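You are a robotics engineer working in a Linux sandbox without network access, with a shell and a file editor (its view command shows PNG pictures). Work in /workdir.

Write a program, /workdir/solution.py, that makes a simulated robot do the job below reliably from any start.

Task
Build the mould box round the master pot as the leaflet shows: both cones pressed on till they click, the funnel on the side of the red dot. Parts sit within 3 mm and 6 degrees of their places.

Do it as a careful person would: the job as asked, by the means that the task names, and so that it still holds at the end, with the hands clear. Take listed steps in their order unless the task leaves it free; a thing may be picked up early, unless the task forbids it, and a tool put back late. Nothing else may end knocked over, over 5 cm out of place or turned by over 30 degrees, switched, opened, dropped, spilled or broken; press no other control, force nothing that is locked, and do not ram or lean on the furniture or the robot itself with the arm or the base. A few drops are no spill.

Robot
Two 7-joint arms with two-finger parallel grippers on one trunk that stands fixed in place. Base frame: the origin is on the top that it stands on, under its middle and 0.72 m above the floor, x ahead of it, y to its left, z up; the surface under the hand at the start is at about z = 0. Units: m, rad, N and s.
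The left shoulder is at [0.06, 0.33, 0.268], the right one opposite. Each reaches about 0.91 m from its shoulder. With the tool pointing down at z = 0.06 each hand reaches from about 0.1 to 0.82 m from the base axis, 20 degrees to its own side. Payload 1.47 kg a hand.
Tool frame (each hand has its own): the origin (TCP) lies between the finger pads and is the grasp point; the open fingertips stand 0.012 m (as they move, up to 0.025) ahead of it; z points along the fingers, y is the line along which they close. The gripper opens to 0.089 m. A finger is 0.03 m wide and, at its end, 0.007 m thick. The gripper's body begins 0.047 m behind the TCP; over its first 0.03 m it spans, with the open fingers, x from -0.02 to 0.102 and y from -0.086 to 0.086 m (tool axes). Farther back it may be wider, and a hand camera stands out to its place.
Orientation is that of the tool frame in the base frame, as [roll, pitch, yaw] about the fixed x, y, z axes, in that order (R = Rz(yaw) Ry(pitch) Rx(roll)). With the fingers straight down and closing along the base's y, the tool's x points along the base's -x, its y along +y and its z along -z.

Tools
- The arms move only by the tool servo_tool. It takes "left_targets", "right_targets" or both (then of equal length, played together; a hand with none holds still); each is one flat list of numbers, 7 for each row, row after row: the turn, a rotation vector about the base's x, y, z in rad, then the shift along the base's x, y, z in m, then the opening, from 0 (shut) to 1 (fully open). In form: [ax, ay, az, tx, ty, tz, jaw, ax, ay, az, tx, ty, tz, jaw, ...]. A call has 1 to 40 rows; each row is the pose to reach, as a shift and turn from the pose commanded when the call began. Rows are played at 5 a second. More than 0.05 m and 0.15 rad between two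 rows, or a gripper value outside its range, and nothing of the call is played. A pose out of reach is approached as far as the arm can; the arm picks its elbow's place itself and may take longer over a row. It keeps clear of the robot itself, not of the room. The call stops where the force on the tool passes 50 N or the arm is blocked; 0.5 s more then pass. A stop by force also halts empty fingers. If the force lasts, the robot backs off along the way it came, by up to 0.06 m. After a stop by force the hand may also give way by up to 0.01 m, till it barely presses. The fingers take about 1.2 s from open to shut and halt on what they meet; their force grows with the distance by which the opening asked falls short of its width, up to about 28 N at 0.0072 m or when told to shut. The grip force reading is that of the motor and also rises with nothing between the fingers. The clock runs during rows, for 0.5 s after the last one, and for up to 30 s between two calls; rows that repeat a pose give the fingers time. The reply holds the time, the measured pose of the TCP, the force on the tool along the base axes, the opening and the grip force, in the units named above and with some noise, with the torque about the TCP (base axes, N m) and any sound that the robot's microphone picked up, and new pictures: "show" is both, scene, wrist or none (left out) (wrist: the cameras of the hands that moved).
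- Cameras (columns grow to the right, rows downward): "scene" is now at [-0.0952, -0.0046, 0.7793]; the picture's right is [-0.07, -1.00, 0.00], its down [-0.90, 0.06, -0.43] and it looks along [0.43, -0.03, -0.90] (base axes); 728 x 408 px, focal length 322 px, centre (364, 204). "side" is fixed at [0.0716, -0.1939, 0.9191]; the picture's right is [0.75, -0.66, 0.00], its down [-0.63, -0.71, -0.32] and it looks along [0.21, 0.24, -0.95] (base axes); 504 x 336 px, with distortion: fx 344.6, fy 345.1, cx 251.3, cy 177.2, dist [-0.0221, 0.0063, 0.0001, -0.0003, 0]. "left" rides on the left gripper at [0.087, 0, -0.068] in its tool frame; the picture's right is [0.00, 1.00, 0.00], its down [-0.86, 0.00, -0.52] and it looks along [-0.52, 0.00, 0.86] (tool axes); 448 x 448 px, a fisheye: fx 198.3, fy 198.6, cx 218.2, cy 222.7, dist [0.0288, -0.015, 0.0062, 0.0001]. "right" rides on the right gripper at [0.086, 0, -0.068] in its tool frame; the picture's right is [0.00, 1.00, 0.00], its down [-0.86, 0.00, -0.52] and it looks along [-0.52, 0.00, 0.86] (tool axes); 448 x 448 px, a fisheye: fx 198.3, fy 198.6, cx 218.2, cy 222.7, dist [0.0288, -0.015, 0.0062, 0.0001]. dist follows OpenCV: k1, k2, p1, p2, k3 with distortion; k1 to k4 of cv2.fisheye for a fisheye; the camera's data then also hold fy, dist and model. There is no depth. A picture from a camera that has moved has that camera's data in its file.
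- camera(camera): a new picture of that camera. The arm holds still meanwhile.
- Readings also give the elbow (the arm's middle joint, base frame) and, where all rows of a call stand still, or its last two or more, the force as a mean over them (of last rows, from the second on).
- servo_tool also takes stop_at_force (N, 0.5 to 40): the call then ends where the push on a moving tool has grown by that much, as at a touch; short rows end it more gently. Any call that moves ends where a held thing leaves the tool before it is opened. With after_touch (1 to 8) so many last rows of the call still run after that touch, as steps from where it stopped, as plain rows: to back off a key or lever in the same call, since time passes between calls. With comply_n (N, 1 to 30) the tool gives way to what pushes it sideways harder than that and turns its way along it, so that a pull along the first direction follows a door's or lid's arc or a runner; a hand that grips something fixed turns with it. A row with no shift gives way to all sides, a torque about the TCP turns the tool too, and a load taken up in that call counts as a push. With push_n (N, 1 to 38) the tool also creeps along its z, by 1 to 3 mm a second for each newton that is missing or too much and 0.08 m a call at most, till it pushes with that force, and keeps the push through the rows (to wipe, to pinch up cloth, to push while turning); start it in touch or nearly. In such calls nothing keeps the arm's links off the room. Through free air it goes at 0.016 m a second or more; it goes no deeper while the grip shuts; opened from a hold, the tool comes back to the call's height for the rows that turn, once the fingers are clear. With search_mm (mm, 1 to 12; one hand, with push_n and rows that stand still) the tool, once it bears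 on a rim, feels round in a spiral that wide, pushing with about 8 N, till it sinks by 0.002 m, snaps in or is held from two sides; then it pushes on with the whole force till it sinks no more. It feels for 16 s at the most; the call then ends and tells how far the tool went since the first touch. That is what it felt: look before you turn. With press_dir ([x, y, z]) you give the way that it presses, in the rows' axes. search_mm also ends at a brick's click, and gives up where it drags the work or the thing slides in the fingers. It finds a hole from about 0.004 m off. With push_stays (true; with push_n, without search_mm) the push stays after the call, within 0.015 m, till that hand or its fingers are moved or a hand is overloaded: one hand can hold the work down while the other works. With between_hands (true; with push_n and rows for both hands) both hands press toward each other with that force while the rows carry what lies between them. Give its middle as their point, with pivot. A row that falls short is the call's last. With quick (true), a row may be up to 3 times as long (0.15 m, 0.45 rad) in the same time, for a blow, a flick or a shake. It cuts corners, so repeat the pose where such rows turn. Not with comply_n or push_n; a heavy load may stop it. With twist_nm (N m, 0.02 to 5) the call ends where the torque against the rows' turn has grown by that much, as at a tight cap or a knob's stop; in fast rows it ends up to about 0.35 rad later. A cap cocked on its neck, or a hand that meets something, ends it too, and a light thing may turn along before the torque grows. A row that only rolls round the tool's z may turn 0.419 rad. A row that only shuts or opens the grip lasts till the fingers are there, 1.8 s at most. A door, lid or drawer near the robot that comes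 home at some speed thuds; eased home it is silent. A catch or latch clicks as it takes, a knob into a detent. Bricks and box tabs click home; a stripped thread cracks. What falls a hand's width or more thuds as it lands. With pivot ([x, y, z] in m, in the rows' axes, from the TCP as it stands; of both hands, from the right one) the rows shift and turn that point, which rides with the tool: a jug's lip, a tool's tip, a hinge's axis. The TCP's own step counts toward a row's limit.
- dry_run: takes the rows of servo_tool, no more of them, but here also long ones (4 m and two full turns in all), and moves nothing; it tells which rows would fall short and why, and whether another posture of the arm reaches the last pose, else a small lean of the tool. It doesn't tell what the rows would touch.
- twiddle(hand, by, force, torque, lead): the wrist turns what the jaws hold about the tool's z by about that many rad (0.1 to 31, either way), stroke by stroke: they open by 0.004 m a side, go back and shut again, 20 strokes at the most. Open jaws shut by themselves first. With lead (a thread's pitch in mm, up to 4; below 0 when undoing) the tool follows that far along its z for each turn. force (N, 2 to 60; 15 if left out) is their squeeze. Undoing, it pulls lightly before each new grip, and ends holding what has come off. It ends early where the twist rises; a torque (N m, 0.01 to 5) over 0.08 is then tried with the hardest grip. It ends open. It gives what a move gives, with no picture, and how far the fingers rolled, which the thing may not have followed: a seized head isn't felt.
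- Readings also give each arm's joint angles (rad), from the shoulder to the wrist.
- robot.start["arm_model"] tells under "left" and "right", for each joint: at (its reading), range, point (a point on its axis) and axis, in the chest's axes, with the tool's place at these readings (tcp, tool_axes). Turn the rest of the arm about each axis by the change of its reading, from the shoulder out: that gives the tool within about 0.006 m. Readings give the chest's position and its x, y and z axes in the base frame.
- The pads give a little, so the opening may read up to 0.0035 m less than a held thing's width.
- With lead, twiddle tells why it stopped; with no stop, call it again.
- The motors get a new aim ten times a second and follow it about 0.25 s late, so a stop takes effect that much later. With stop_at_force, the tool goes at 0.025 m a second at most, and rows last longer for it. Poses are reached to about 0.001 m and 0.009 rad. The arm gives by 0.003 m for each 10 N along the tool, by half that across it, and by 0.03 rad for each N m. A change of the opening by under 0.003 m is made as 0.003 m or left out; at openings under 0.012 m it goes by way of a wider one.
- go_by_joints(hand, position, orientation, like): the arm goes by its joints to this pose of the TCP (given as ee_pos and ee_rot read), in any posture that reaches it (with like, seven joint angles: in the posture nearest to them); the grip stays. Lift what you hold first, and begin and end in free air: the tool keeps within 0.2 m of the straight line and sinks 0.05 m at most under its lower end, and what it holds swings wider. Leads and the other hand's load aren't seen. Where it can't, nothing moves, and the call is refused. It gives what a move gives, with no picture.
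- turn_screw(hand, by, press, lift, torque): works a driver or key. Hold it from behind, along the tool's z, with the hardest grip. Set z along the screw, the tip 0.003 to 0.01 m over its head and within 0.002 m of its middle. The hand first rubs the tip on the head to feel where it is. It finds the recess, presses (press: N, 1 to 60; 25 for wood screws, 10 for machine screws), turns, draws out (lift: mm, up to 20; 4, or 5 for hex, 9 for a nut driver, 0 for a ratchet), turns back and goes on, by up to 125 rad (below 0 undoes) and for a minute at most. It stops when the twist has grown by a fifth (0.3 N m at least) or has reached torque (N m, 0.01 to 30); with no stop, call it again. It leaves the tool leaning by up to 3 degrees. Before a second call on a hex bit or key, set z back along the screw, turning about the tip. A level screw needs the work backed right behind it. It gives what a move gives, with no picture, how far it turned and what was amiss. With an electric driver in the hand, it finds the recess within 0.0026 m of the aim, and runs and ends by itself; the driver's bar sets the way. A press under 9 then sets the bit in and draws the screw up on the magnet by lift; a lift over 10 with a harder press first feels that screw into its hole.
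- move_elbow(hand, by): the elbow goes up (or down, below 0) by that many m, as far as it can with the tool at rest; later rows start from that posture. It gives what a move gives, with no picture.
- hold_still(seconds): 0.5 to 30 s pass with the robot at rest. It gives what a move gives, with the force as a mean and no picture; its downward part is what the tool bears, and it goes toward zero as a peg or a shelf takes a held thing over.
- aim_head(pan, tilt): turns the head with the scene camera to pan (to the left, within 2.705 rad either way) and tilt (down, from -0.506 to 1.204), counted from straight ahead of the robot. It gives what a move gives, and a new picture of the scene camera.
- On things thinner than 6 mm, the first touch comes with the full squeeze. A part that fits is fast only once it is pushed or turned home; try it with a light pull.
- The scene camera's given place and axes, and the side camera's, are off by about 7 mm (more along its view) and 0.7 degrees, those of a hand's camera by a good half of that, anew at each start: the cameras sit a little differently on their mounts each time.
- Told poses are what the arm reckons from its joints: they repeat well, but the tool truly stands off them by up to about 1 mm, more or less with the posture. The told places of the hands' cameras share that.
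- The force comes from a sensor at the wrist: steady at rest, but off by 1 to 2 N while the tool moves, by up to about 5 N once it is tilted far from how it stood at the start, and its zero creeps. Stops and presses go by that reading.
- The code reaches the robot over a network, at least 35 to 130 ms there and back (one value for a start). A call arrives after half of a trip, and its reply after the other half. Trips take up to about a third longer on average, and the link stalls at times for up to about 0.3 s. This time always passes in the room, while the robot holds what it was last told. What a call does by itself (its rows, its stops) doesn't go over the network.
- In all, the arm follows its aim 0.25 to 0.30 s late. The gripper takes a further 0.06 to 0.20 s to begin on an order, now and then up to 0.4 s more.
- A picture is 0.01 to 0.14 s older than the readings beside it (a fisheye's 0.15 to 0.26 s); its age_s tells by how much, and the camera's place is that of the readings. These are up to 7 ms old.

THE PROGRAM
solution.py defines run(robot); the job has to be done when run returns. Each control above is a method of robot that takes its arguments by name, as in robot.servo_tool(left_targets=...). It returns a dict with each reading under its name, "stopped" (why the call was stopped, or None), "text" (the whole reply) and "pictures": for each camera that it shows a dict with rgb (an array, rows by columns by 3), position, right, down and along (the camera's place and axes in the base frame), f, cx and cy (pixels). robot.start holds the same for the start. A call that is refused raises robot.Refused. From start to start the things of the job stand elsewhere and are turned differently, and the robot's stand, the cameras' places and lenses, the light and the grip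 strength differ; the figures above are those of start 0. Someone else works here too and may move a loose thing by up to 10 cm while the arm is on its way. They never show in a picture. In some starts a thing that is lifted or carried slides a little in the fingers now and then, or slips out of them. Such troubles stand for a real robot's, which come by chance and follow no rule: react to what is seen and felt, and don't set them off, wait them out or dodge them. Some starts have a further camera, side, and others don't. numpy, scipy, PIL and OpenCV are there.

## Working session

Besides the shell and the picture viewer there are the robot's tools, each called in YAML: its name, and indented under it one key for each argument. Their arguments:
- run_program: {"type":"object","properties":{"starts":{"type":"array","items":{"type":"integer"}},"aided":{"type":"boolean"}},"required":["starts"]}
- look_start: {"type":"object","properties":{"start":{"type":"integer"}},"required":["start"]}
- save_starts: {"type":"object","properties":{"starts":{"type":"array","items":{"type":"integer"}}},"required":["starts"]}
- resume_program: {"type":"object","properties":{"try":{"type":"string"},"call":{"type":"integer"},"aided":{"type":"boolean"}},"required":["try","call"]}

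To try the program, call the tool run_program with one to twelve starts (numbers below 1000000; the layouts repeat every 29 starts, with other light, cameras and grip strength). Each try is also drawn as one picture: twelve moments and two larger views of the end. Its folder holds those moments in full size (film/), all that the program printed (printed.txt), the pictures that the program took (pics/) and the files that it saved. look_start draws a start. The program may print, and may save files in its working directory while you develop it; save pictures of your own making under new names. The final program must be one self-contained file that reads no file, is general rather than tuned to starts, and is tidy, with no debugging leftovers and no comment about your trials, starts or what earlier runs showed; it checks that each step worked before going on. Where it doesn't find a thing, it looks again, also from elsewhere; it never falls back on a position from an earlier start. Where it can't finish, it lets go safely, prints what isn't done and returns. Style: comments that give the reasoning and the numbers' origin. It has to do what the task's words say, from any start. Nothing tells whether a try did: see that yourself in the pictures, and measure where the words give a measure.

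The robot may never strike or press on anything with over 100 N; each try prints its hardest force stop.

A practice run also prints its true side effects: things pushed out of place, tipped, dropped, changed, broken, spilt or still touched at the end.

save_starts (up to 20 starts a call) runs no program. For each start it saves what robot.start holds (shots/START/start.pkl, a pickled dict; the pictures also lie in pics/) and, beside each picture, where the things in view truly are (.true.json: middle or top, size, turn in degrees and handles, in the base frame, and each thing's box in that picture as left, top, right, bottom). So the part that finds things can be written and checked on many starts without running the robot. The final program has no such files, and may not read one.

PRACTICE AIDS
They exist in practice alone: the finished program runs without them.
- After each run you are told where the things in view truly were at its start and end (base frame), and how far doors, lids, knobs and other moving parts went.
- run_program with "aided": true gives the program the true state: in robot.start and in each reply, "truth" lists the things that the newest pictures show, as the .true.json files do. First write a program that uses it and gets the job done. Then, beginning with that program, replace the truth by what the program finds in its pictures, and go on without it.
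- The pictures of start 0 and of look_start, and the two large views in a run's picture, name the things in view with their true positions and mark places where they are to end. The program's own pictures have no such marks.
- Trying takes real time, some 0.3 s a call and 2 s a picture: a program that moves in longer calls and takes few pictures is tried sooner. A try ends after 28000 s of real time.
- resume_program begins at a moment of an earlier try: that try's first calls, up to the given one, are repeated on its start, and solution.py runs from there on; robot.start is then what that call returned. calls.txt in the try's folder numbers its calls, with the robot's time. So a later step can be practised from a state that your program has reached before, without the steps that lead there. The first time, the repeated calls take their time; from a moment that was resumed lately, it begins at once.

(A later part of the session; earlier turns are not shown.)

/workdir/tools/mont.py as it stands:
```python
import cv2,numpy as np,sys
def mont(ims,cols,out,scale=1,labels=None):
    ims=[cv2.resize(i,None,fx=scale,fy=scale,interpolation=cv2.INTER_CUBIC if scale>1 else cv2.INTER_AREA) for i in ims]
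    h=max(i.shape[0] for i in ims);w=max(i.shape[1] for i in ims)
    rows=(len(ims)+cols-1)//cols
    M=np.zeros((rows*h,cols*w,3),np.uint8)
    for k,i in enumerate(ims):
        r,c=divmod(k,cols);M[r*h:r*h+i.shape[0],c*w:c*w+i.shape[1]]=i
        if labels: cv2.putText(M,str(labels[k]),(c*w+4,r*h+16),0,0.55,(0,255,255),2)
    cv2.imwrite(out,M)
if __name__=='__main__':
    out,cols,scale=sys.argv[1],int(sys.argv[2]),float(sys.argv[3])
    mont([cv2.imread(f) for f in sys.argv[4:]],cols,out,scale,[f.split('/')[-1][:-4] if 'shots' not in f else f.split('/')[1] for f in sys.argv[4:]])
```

View /workdir/view/a.png

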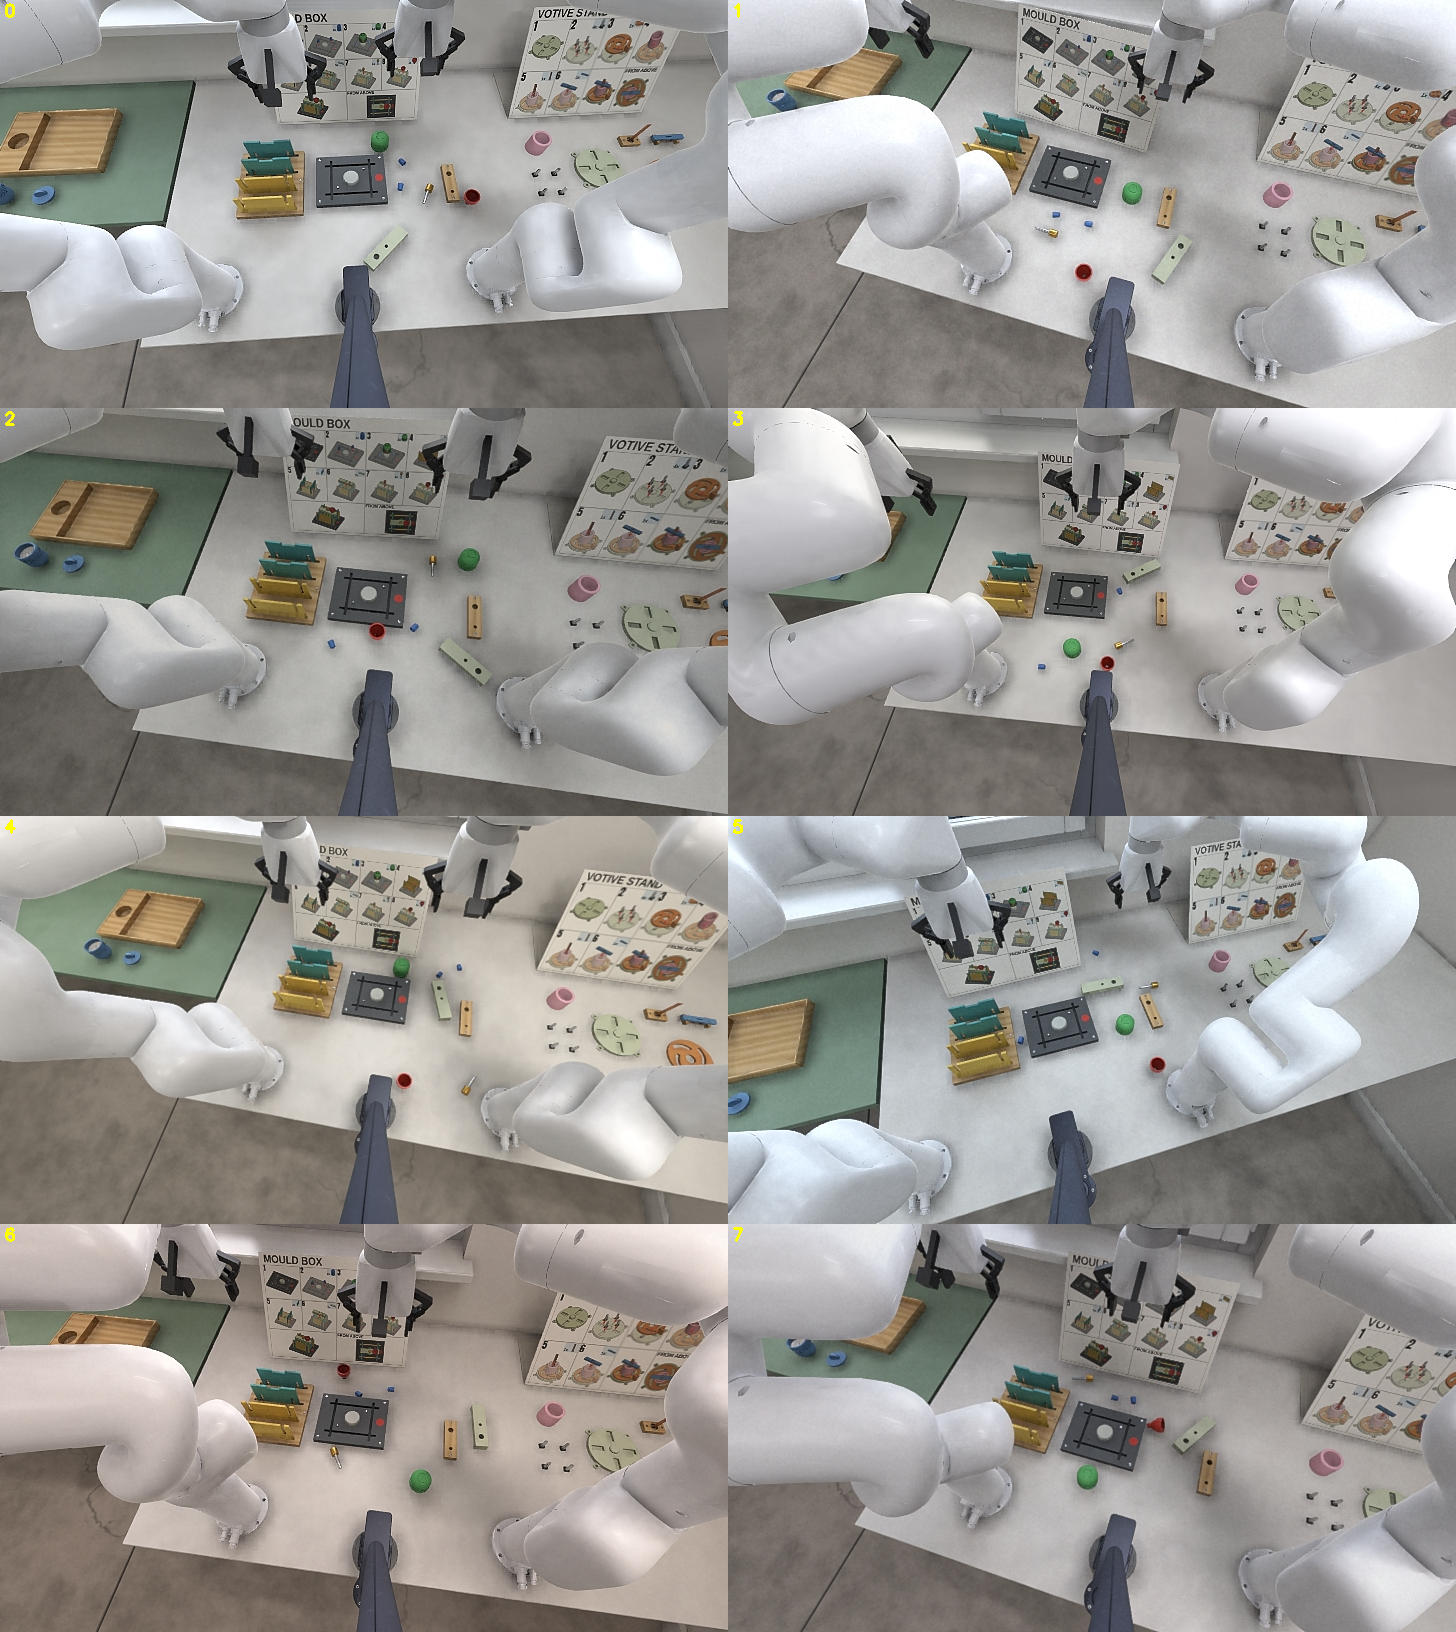

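View /workdir/view/b.png

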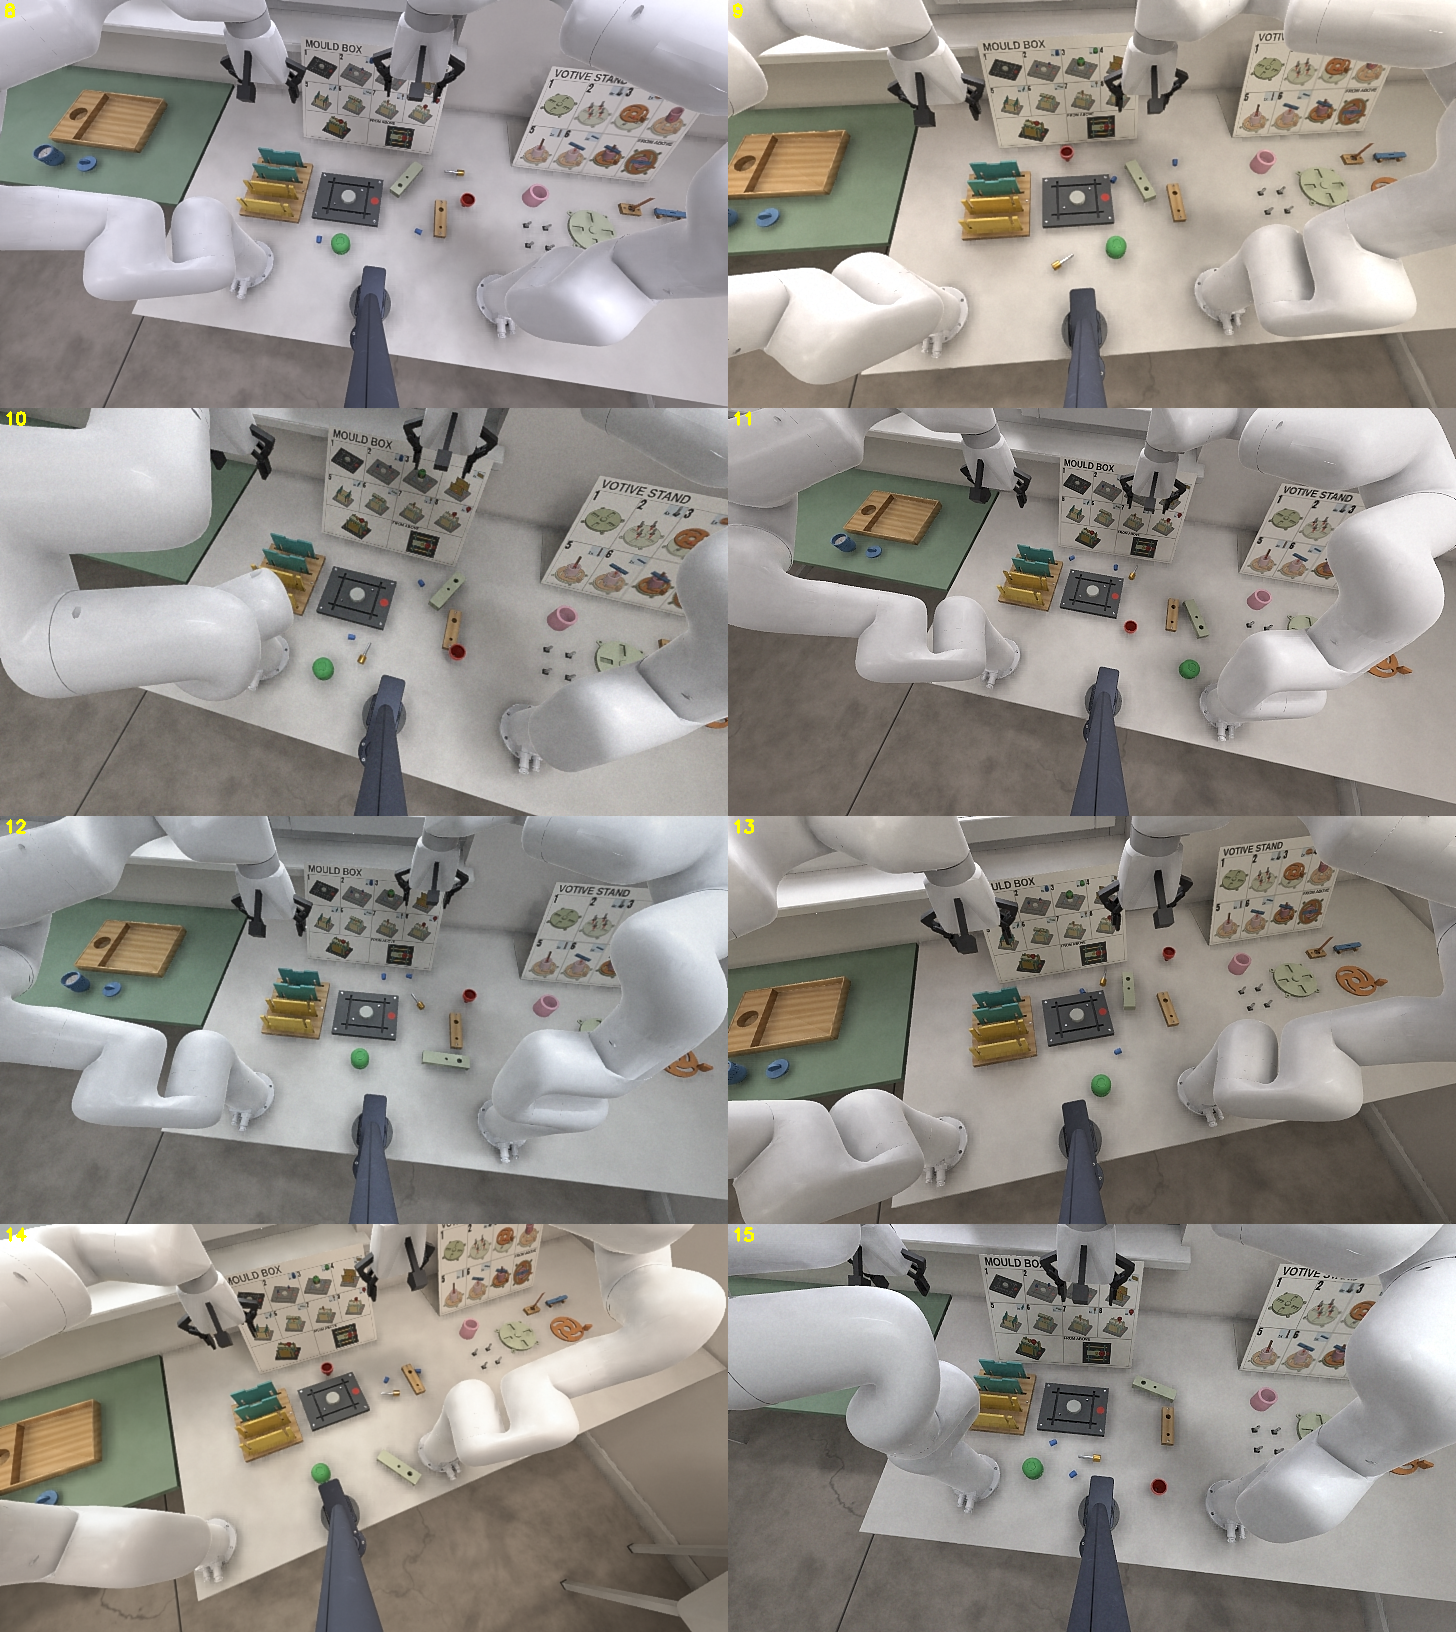

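```bash
cd /workdir; cat > tools/truth.py <<'E'
import json,glob
def truth(s):
    T={}
    for f in glob.glob(f'/workdir/shots/{s}/pics/*.true.json'):
        for t in json.load(open(f))['things']:
            T[(t['name'],tuple(t['centre']))]=t
    return [T[k] for k in sorted(T)]
E
python - <<'E'
import sys;sys.path.insert(0,'tools')
from truth import truth
import pickle
ab={'long wall':'LW','master pot':'pot','mould box leaflet':'leaf','pouring bridge':'br','register cone':'c','small funnel':'fun','weight pin':'pin'}
for s in list(range(29))+[29,30,31]:
    o=[];lw=0
    for t in truth(s):
        if t['name'] in ab:
            if t['name']=='long wall':
                lw+=1
                if lw>1: continue
            o.append('%s %d,%d,%d y%d t%d'%(ab[t['name']],*[round(1000*x) for x in t['centre']],t['yaw'],t['tilt']))
    print(s,' | '.join(o))
E
```

```text
0 LW 257,215,46 y-90 t0 | pot 454,-89,24 y87 t0 | leaf 635,-1,128 y-91 t0 | br 138,-78,12 y133 t0 | c 308,-133,7 y166 t95 | c 390,-146,7 y33 t95 | fun 253,-311,21 y-108 t0 | pin 281,-202,10 y63 t91
1 LW 257,415,46 y-90 t0 | pot 324,26,24 y37 t0 | leaf 581,218,128 y-95 t0 | br 177,-106,12 y-22 t0 | c 212,115,7 y92 t95 | c 214,202,7 y-71 t95 | fun 81,88,21 y92 t0 | pin 163,212,10 y-3 t91
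2 LW 207,265,46 y-90 t0 | pot 425,-204,24 y-12 t0 | leaf 574,92,128 y-87 t0 | br 142,-195,12 y-127 t0 | c 147,123,7 y-149 t95 | c 217,-74,7 y-37 t95 | fun 183,17,21 y-52 t0 | pin 396,-111,10 y91 t91
3 LW 257,315,46 y-90 t0 | pot 153,91,24 y-132 t0 | leaf 612,38,128 y-92 t0 | br 443,-106,12 y123 t0 | c 93,171,7 y-88 t95 | c 362,-37,7 y-152 t95 | fun 112,-14,21 y117 t0 | pin 186,-61,10 y-152 t91
4 LW 257,265,46 y-90 t0 | pot 450,-10,24 y166 t0 | leaf 604,153,128 y-91 t0 | br 357,-143,12 y16 t0 | c 453,-134,7 y-30 t95 | c 493,-194,7 y11 t95 | fun 87,-61,21 y163 t0 | pin 115,-237,10 y-119 t91
5 LW 257,165,46 y-90 t0 | pot 285,-229,24 y58 t0 | leaf 622,45,128 y-88 t0 | br 433,-207,12 y-92 t0 | c 323,63,7 y-20 t95 | c 572,-225,7 y42 t95 | fun 141,-266,21 y56 t0 | pin 396,-344,10 y-2 t91
6 LW 257,315,46 y-90 t0 | pot 182,-94,24 y-113 t0 | leaf 630,182,128 y-88 t0 | br 360,-247,12 y-178 t0 | c 427,96,7 y-25 t95 | c 456,3,7 y93 t95 | fun 485,146,21 y-63 t0 | pin 218,124,10 y120 t91
7 LW 207,315,46 y-90 t0 | pot 160,106,24 y171 t0 | leaf 581,91,128 y-89 t0 | br 355,-123,12 y147 t0 | c 405,104,7 y-85 t95 | c 411,53,7 y-161 t95 | fun 350,-19,14 y161 t65 | pin 439,210,10 y18 t91
8 LW 207,315,46 y-90 t0 | pot 144,98,24 y-141 t0 | leaf 581,72,128 y-91 t0 | br 376,-64,12 y149 t0 | c 150,161,7 y-176 t95 | c 214,-110,7 y69 t95 | fun 319,-240,21 y-158 t0 | pin 424,-208,10 y1 t91
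9 LW 257,215,46 y-90 t0 | pot 190,-91,24 y-113 t0 | leaf 631,18,128 y-89 t0 | br 386,-180,12 y-161 t0 | c 399,-108,7 y-35 t95 | c 443,-293,7 y169 t95 | fun 479,22,21 y-168 t0 | pin 166,43,10 y-150 t91
10 LW 207,365,46 y-90 t0 | pot 66,172,24 y-127 t0 | leaf 561,111,128 y-92 t0 | br 373,-88,12 y-27 t0 | c 169,130,7 y-83 t95 | c 381,-12,7 y41 t95 | fun 194,-137,21 y-44 t0 | pin 137,84,10 y-100 t91
11 LW 257,315,46 y-90 t0 | pot 141,-230,24 y-54 t0 | leaf 607,60,128 y-89 t0 | br 312,-243,12 y-155 t0 | c 455,41,7 y-171 t95 | c 466,203,7 y-43 t95 | fun 229,-41,21 y-88 t0 | pin 450,-26,10 y-105 t91
12 LW 257,265,46 y-90 t0 | pot 190,52,24 y-132 t0 | leaf 626,61,128 y-91 t0 | br 213,-186,12 y-92 t0 | c 484,8,7 y-174 t95 | c 497,-74,7 y76 t95 | fun 423,-258,21 y-112 t0 | pin 402,-103,10 y-55 t91
13 LW 257,165,46 y-90 t0 | pot 120,-76,24 y-90 t0 | leaf 606,-38,128 y-89 t0 | br 397,-221,12 y-11 t0 | c 208,-141,7 y101 t95 | c 425,-82,7 y-70 t95 | fun 498,-379,21 y-149 t0 | pin 462,-159,10 y-112 t91
14 LW 257,115,46 y-90 t0 | pot 125,12,24 y33 t0 | leaf 613,-122,128 y-92 t0 | br 60,-196,12 y-149 t0 | c 336,-401,7 y58 t95 | c 342,-286,7 y132 t95 | fun 441,-119,21 y154 t0 | pin 291,-277,10 y-19 t91
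15 LW 207,315,46 y-90 t0 | pot 97,183,24 y33 t0 | leaf 531,156,128 y-87 t0 | br 376,-129,12 y71 t0 | c 95,78,7 y133 t95 | c 178,143,7 y-57 t95 | fun 79,-142,21 y68 t0 | pin 145,39,10 y0 t91
16 LW 207,265,46 y-90 t0 | pot 211,-132,24 y115 t0 | leaf 548,141,128 y-82 t0 | br 398,-181,12 y-132 t0 | c 171,125,7 y-155 t95 | c 199,83,7 y110 t95 | fun 148,-53,21 y-22 t0 | pin 43,-155,10 y-75 t91
17 LW 257,365,46 y-90 t0 | pot 184,224,24 y101 t0 | leaf 566,137,128 y-95 t0 | br 226,-202,12 y111 t0 | c 203,113,7 y-49 t95 | c 228,153,7 y-177 t95 | fun 240,29,21 y-44 t0 | pin 162,14,10 y-37 t91
18 LW 157,265,46 y-90 t0 | pot 177,-315,24 y-86 t0 | leaf 531,79,128 y-88 t0 | br 315,-211,12 y-122 t0 | c 94,13,7 y-163 t95 | c 94,213,7 y165 t95 | fun 72,81,21 y-9 t0 | pin 344,60,10 y57 t91
19 LW 207,315,46 y-90 t0 | pot 97,71,24 y-16 t0 | leaf 568,130,128 y-91 t0 | br 393,-16,12 y48 t0 | c 283,-226,7 y-149 t95 | c 381,-136,7 y-36 t95 | fun 137,167,21 y-18 t0 | pin 105,-107,10 y59 t91
20 LW 157,265,46 y-90 t0 | pot 95,35,24 y-18 t0 | leaf 521,79,128 y-90 t0 | br 375,-217,12 y-175 t0 | c 103,-29,7 y-94 t95 | c 389,28,7 y-55 t95 | fun 117,-115,21 y82 t0 | pin 272,-97,10 y44 t91
21 LW 207,215,46 y-90 t0 | pot 428,37,24 y-35 t0 | leaf 580,9,128 y-90 t0 | br 168,-322,12 y-90 t0 | c 153,180,7 y146 t95 | c 446,-47,7 y152 t95 | fun 177,-167,21 y4 t0 | pin 115,32,10 y-46 t91
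22 LW 257,215,46 y-90 t0 | pot 264,-125,24 y-95 t0 | leaf 597,105,128 y-94 t0 | br 81,-156,12 y133 t0 | c 377,-166,7 y-157 t95 | c 425,-340,7 y-165 t95 | fun 158,59,21 y-62 t0 | pin 473,-153,10 y-95 t91
23 LW 157,315,46 y-90 t0 | pot 11,108,24 y-166 t0 | leaf 477,177,128 y-91 t0 | br 403,-134,12 y50 t0 | c 83,224,7 y-74 t95 | c 332,-30,7 y59 t95 | fun 343,-244,21 y148 t0 | pin 234,-46,10 y-55 t91
24 LW 257,215,46 y-90 t0 | pot 208,-237,24 y85 t0 | leaf 608,-7,128 y-89 t0 | br 298,-324,12 y169 t0 | c 215,17,7 y54 t95 | c 348,-219,7 y165 t95 | fun 432,-100,14 y-161 t65 | pin 178,103,10 y-145 t91
25 LW 257,265,46 y-90 t0 | pot 468,100,24 y139 t0 | leaf 625,68,128 y-91 t0 | br 434,-129,12 y73 t0 | c 150,-169,7 y97 t95 | c 463,3,7 y168 t95 | fun 333,-187,21 y75 t0 | pin 265,-288,10 y-60 t91
26 LW 257,215,46 y-90 t0 | pot 198,36,24 y37 t0 | leaf 614,33,128 y-94 t0 | br 542,-297,12 y-139 t0 | c 138,-33,7 y45 t95 | c 516,-212,7 y-16 t95 | fun 420,-108,21 y-61 t0 | pin 252,-251,10 y-77 t91
27 LW 207,315,46 y-90 t0 | pot 118,93,24 y-109 t0 | leaf 533,179,128 y-93 t0 | br 86,-65,12 y-96 t0 | c 179,29,7 y100 t95 | c 183,103,7 y-70 t95 | fun 481,-105,21 y171 t0 | pin 237,-91,10 y174 t91
28 LW 257,315,46 y-90 t0 | pot 313,-77,24 y167 t0 | leaf 615,155,128 y-92 t0 | br 438,-179,12 y-156 t0 | c 82,41,7 y-51 t95 | c 190,90,7 y-122 t95 | fun 415,-53,21 y-103 t0 | pin 229,-31,10 y69 t91
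29 LW 257,215,46 y-90 t0 | pot 454,-89,24 y87 t0 | leaf 635,-1,128 y-91 t0 | br 138,-78,12 y133 t0 | c 308,-133,7 y166 t95 | c 390,-146,7 y33 t95 | fun 253,-311,21 y-108 t0 | pin 281,-202,10 y63 t91
30 LW 257,415,46 y-90 t0 | pot 324,26,24 y37 t0 | leaf 581,218,128 y-95 t0 | br 177,-106,12 y-22 t0 | c 212,115,7 y92 t95 | c 214,202,7 y-71 t95 | fun 81,88,21 y92 t0 | pin 163,212,10 y-3 t91
31 LW 207,265,46 y-90 t0 | pot 425,-204,24 y-12 t0 | leaf 574,92,128 y-87 t0 | br 142,-195,12 y-127 t0 | c 147,123,7 y-149 t95 | c 217,-74,7 y-37 t95 | fun 183,17,21 y-52 t0 | pin 396,-111,10 y91 t91
```

```bash
cd /workdir; cat > tools/exlib.py <<'E'
import numpy as np, cv2, pickle
from scipy.spatial.transform import Rotation as Rot
def eul(r): return Rot.from_euler('xyz',r).as_matrix()
def rv(v): return Rot.from_rotvec(v).as_matrix()
DOWN=np.diag([-1.,1,-1])
def down(yaw=0,pitch=0):
    return rv([0,0,yaw])@rv([0,-pitch,0])@DOWN
class Ex:
    def __init__(s,robot):
        s.r=robot;s.last=robot.start;s.n=0
        s.cmd={h:(np.array(s.last[h+'_ee_pos']),eul(s.last[h+'_ee_rot'])) for h in('left','right')}
        s.jaw={h:min(1,s.last[h+'_opening']/0.0887) for h in('left','right')}
    def pose(s,h): return np.array(s.last[h+'_ee_pos']),eul(s.last[h+'_ee_rot'])
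    def move(s,h,p=None,R=None,jaw=None,step=0.04,rstep=0.13,hold=0,verbose=False,**kw):
        p0,R0=s.cmd[h]
        p=p0 if p is None else np.array(p,float);R=R0 if R is None else R
        if jaw is not None: s.jaw[h]=jaw
        w=Rot.from_matrix(R@R0.T).as_rotvec();d=p-p0
        n=max(1,int(np.ceil(max(np.linalg.norm(d)/step,np.linalg.norm(w)/rstep))))
        n=min(n,40-hold)
        rows=[]
        for k in list(range(1,n+1))+[n]*hold: rows+=[*(w*k/n),*(d*k/n),s.jaw[h]]
        s.last=s.r.servo_tool(**{h+'_targets':[float(x) for x in rows]},**kw)
        s.cmd[h]=(p,R)
        pm,Rm=s.pose(h)
        if s.last['stopped'] or 'push_n' in kw or 'comply_n' in kw or np.linalg.norm(pm-p)>0.005: s.cmd[h]=(pm,Rm)
        print(h,'err',np.round((pm-p)*1000,1),np.round(Rot.from_matrix(Rm@R.T).as_rotvec(),3),'F',s.last[h+'_force'],'op',s.last[h+'_opening'],s.last[h+'_grip_force'],s.last['stopped'],'t',s.last['time_s'])
        if verbose: print(s.last['text'])
        return s.last
    def shot(s,cam,name=None):
        r=s.r.camera(camera=cam);p=r['pictures'][cam]
        s.n+=1
        pickle.dump({k:v for k,v in r.items()},open(f'shot_{s.n:03d}_{name or cam}.pkl','wb'))
        return p
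E
cat tools/exlib.py > solution.py; cat >> solution.py <<'E'
def run(robot):
    e=Ex(robot)
    e.move('left',[0.3,0.35,0.35],verbose=True)
    print(robot.start.get('truth'))
    R=down(0,0.5)
    for y in(-0.13,0,0.13):
        e.move('right',[0.55,y,0.22],R); e.shot('right')
    for y in(0.13,0,-0.13):
        e.move('right',[0.52,y,0.12],R); e.shot('right')
    e.move('right',[0.45,-0.05,0.2],down())
    for p in([0.36,0.0,0.12],[0.36,0.0,0.05],[0.40,0.0,0.05],[0.43,-0.14,0.08],[0.34,-0.14,0.03],[0.33,-0.2,0.06],[0.33,-0.31,0.08],[0.22,-0.08,0.08],[0.3,0.2,0.2]):
        if p[1]>0.1: e.move('left',[0.3,0.6,0.35])
        e.move('right',p,down()); e.shot('right')
    e.shot('scene')
E
```

```text
(no output)
```

run_program:
  starts: [0]
  aided: true

```text
start 0: the program ran to its end; ended at 31 s after 34 calls; force stops 0; side effects: none; picture: runs/004_start0/film.png
truly, at the start (base frame, m): master pot middle [0.454, -0.089, 0.024], turned 87.0 degrees; long wall middle [0.257, 0.215, 0.046], turned -90.0 degrees; short wall middle [0.367, 0.215, 0.046], turned -90.0 degrees; long wall middle [0.312, 0.215, 0.046], turned -90.0 degrees; short wall middle [0.422, 0.215, 0.046], turned -90.0 degrees; pouring bridge middle [0.138, -0.078, 0.012], turned 133.0 degrees; weight pin middle [0.281, -0.202, 0.01], turned 63.0 degrees; small funnel middle [0.253, -0.311, 0.021], turned -108.0 degrees; register cone middle [0.308, -0.133, 0.007], turned 166.0 degrees; register cone middle [0.39, -0.146, 0.007], turned 33.0 degrees; mould box leaflet middle [0.635, -0.001, 0.128], turned -91.0 degrees
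truly, at the end (base frame, m): master pot middle [0.454, -0.089, 0.024], turned 87.0 degrees; long wall middle [0.257, 0.215, 0.046], turned -90.0 degrees; short wall middle [0.367, 0.215, 0.046], turned -90.0 degrees; long wall middle [0.312, 0.215, 0.046], turned -90.0 degrees; short wall middle [0.422, 0.215, 0.046], turned -90.0 degrees; pouring bridge middle [0.138, -0.078, 0.012], turned 133.0 degrees; weight pin middle [0.281, -0.202, 0.01], turned 63.0 degrees; small funnel middle [0.253, -0.311, 0.021], turned -108.0 degrees; register cone middle [0.308, -0.133, 0.007], turned 166.0 degrees; register cone middle [0.39, -0.146, 0.007], turned 33.0 degrees; mould box leaflet middle [0.635, -0.001, 0.128], turned -91.0 degrees; votive lid middle [0.34, 0.82, 0.015], turned -70.0 degrees
top_z': [0.004, 0.088]}, {'name': 'pouring bridge', 'centre': [0.138, -0.078, 0.012], 'size': [0.128, 0.034, 0.024], 'yaw': 133.0, 'tilt': 0, 'foot_top_z': [0.0, 0.024]}, {'name': 'weight pin', 'centre': [0.281, -0.202, 0.01], 'size': [0.02, 0.02, 0.06], 'yaw': 63.0, 'tilt': 91, 'foot_top_z': [0.0, 0.021]}, {'name': 'small funnel', 'centre': [0.253, -0.311, 0.021], 'size': [0.04, 0.04, 0.042], 'yaw': -108.0, 'tilt': 0, 'foot_top_z': [0.0, 0.042]}, {'name': 'register cone', 'centre': [0.308, -0.133, 0.007], 'size': [0.016, 0.016, 0.02], 'yaw': 166.0, 'tilt': 95, 'foot_top_z': [-0.001, 0.016]}, {'name': 'register cone', 'centre': [0.39, -0.146, 0.007], 'size': [0.016, 0.016, 0.02], 'yaw': 33.0, 'tilt': 95, 'foot_top_z': [-0.001, 0.016]}, {'name': 'mould box leaflet', 'centre': [0.635, -0.001, 0.128], 'size': [0.42, 0.188, 0.257], 'yaw': -91.0, 'tilt': 0, 'foot_top_z': [0.0, 0.257]}]
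right err [ 0.1 -0.2 -0.1] [-0.005  0.001  0.004] F [0.6, -0.1, 0.4] op 0.0887 0.1 None t 3.8
right err [-0.3  0.3  0.3] [-0.005  0.003 -0.003] F [0.5, 0.0, 0.3] op 0.0887 0.0 None t 5.2
right err [ 0.6 -1.1 -0.3] [-0.005  0.001 -0.003] F [0.6, -0.1, 0.2] op 0.0887 0.0 None t 6.8
right err [-0.3  0.  -0.4] [-0.003  0.001 -0.   ] F [0.5, 0.0, 0.3] op 0.0887 0.0 None t 8.2
right err [-0.8  0.  -0.7] [-0.001  0.001  0.003] F [0.3, 0.2, 0.4] op 0.0887 0.0 None t 9.7
right err [-0.7 -0.5 -0.2] [-0.001  0.001  0.001] F [0.6, -0.1, 0.2] op 0.0887 0.1 None t 11.3
right err [ 0.1 -0.9 -0.4] [-0.001 -0.007 -0.002] F [0.3, -0.1, 0.1] op 0.0887 0.1 None t 12.8
right err [ 0.3  0.1 -0.5] [-0.002 -0.003 -0.001] F [0.5, -0.5, 0.8] op 0.0887 0.0 None t 14.2
right err [-0.1 -1.   0. ] [ 0.001 -0.    -0.002] F [0.7, -0.2, 0.2] op 0.0887 0.1 None t 15.3
right err [-0.3 -0.1 -0.2] [ 0.001 -0.    -0.001] F [0.7, 0.0, 0.4] op 0.0887 0.1 None t 16.4
right err [-0.1 -0.3 -0.5] [ 0.002 -0.002 -0.002] F [0.4, 0.2, 0.4] op 0.0887 0.0 None t 18.1
right err [-0.3  0.  -0.1] [ 0.002 -0.004  0.001] F [-0.1, 0.0, 0.3] op 0.0887 0.2 None t 19.4
right err [ 0.2 -1.4  0.1] [ 0.004 -0.004 -0.002] F [0.6, -0.2, -0.1] op 0.0887 0.1 None t 20.5
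right err [ 0.  -0.4  0.1] [ 0.002 -0.002  0.001] F [0.7, -0.3, 0.0] op 0.0887 0.1 None t 22.6
right err [ 0.5 -0.6  0.6] [ 0.002 -0.002  0.001] F [0.5, -0.3, 0.1] op 0.0887 0.0 None t 25.4
left err [ 0.3  0.2 -0.9] [-0.002 -0.     0.001] F [-0.3, -0.2, 0.0] op 0.0887 0.1 None t 27.7
right err [ 0.3 -0.8  0.2] [-0.    -0.002  0.001] F [0.1, -0.5, 0.1] op 0.0887 0.1 None t 30.7
```

```bash
cd /workdir; ls -R runs/004_start0 | head -80; cat runs/004_start0/calls.txt | head; head -c 1500 runs/004_start0/printed.txt; python tools/mont.py view/a.png 3 1.3 $(ls runs/004_start0/pics/*right.png | sed -n 2,7p)
```

```text
runs/004_start0:
calls.txt
film
film.png
pics
printed.txt
shot_001_right.pkl
shot_002_right.pkl
shot_003_right.pkl
shot_004_right.pkl
shot_005_right.pkl
shot_006_right.pkl
shot_007_right.pkl
shot_008_right.pkl
shot_009_right.pkl
shot_010_right.pkl
shot_011_right.pkl
shot_012_right.pkl
shot_013_right.pkl
shot_014_right.pkl
shot_015_right.pkl
shot_016_scene.pkl
solution.py

runs/004_start0/film:
00_0s.png
01_5s.png
02_5s.png
03_11s.png
04_16s.png
05_16s.png
06_23s.png
07_23s.png
08_28s.png
09_31s.png
10_31s.png
11_31s.png

runs/004_start0/pics:
000_left.json
000_left.png
000_right.json
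000_right.png
000_scene.json
000_scene.png
000_side.json
000_side.png
003_right.json
003_right.png
006_right.json
006_right.png
008_right.json
008_right.png
010_right.json
010_right.png
012_right.json
012_right.png
015_right.json
015_right.png
018_right.json
018_right.png
020_right.json
020_right.png
023_right.json
023_right.png
025_right.json
025_right.png
027_right.json
027_right.png
029_right.json
029_right.png
032_right.json
032_right.png
034_right.json
034_right.png
038_right.json
038_right.png
039_scene.json
039_scene.png
1 2.0 s servo_tool
2 3.8 s servo_tool
3 3.8 s camera
4 5.2 s servo_tool
5 5.3 s camera
6 6.8 s servo_tool
7 6.8 s camera
8 8.2 s servo_tool
9 8.3 s camera
10 9.7 s servo_tool
left err [-0.8  0.3 -0.6] [-0.003 -0.002 -0.   ] F [-0.1, 0.1, -0.5] op 0.0887 0.1 None t 2.0
time_s: 2.0
left_ee_pos: [0.2992, 0.3503, 0.3494]
left_ee_rot: [-3.14, 0.002, -3.141]
left_force: [-0.1, 0.1, -0.5]
left_ft_torque: [-0.01, -0.01, 0.0]
left_opening: 0.0887
left_grip_force: 0.1
left_joint angles: [0.796, -0.983, -0.466, 2.325, -0.387, 1.73, -2.684]
left_elbow: [-0.0749, 0.502, 0.4698]
right_ee_pos: [0.4391, -0.1469, 0.2932]
right_ee_rot: [-3.14, 0.0, 3.141]
right_force: [0.0, 0.2, -0.1]
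right_ft_torque: [-0.02, 0.01, 0.0]
right_opening: 0.0887
right_grip_force: 0.0
right_joint angles: [1.452, -0.325, -0.878, 2.053, -0.257, 1.311, -2.473]
right_elbow: [0.093, -0.3959, 0.5559]
left joints allow a turn about the tool's z of: [1.571, -6.283]
chest position: [0.0001, 0.0002, 0.2682]
chest axes: [[1.0, 0.0001, 0.0], [-0.0001, 1.0, 0.0], [0.0, 0.0, 1.0]]
head pan, tilt: [-0.072, 1.122]
[{'name': 'master pot', 'centre': [0.454, -0.089, 0.024], 'size': [0.052, 0.052, 0.048], 'yaw': 87.0, 'tilt': 0, 'foot_top_z': [0.0, 0.048]}, {'name': 'long wall', 'centre': [0.257, 0.215, 0.046], 'size': [0.14, 0.006, 0.084], 'yaw': -90.0, 'tilt': 0, 'foot_top_z': [0.004, 0.088]}, {'name': 'short wall', 'centre': [0.367, 0.215, 0.046], 'size': [0.122, 0.006, 0.084], 'yaw': -90.0, 'tilt': 0, 'foot_top_z': [0.004, 0.088]}, {'name': 'long wall', 'centre': [0.312, 0.215, 0.046], 'size': [0.14, 0.006, 0.084], 'yaw': -90.0, 'tilt': 0, 'foot_top_z': [0.004, 0.088]}, {'name': 'short wall', 'centre':
```

View /workdir/view/a.png

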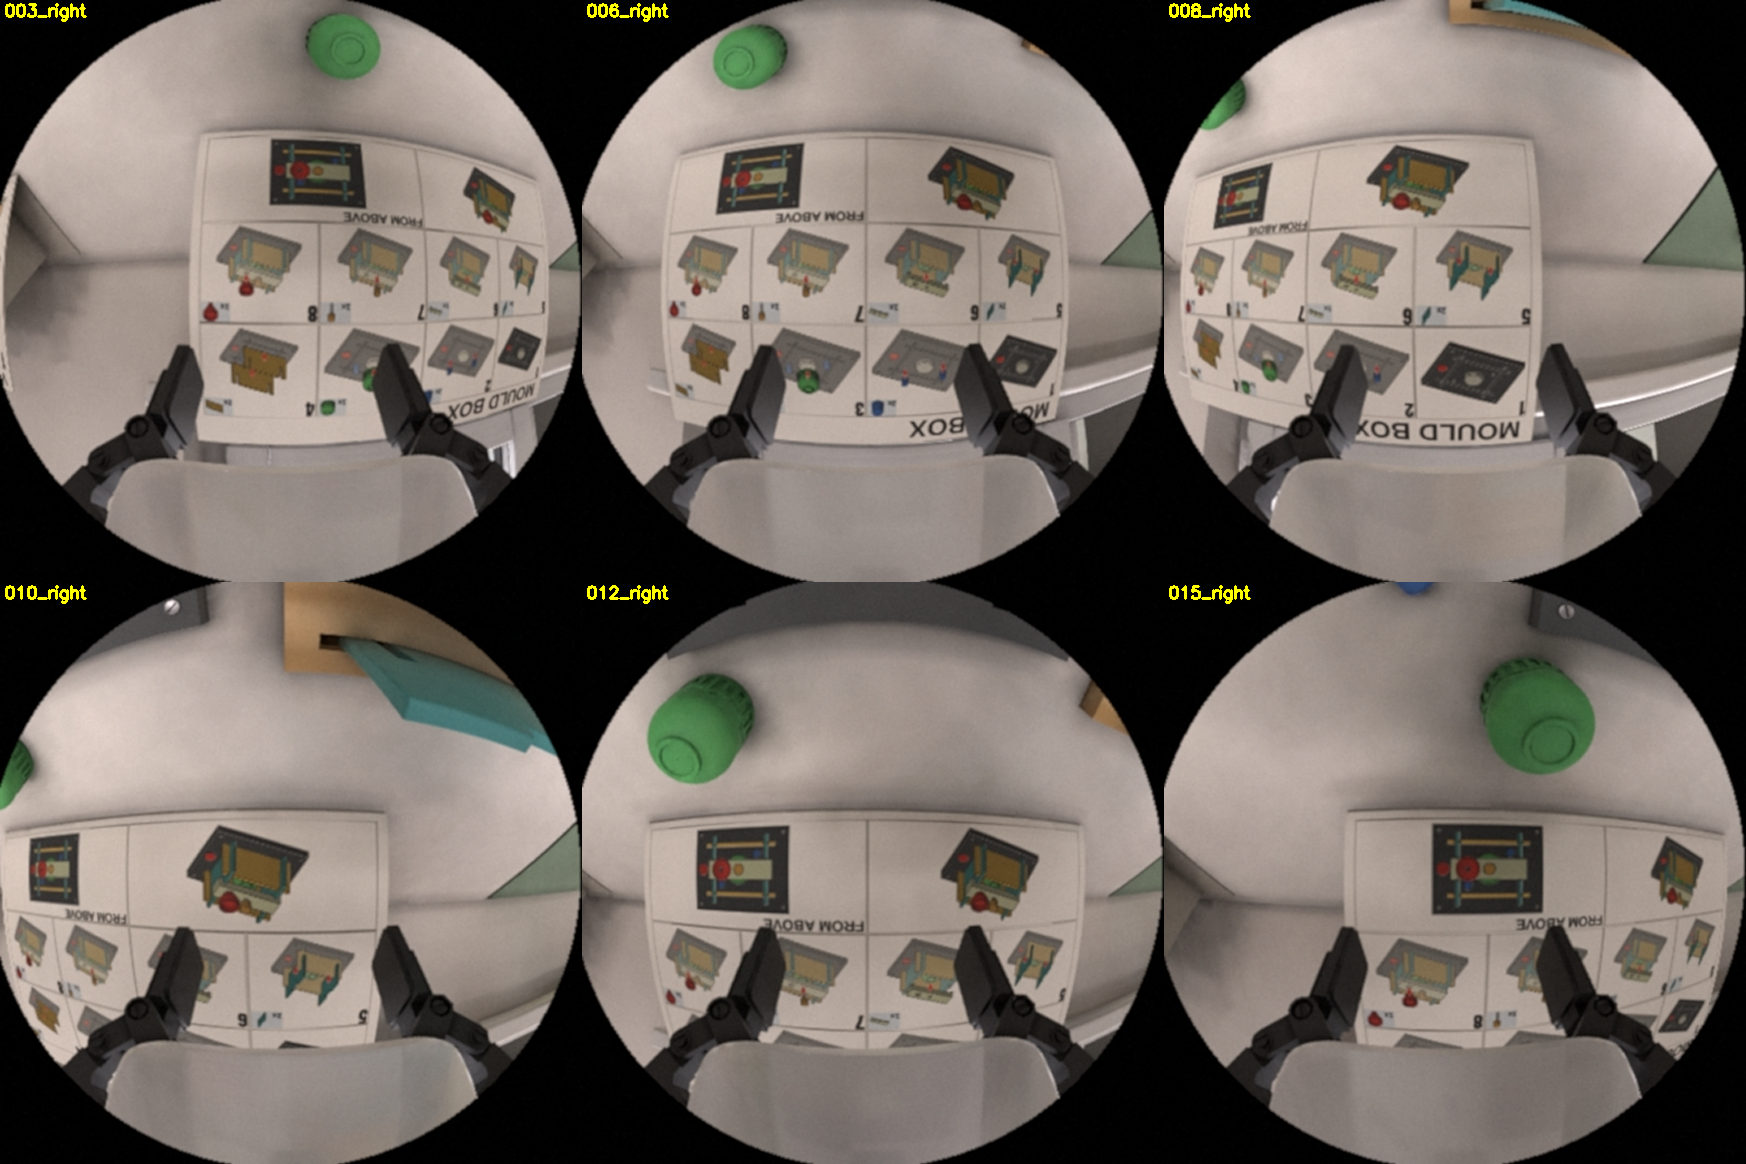

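```bash
cd /workdir; python tools/mont.py view/a.png 3 1.4 $(ls runs/004_start0/pics/*right.png | sed -n 8,16p)
```

```text
(no output)
```

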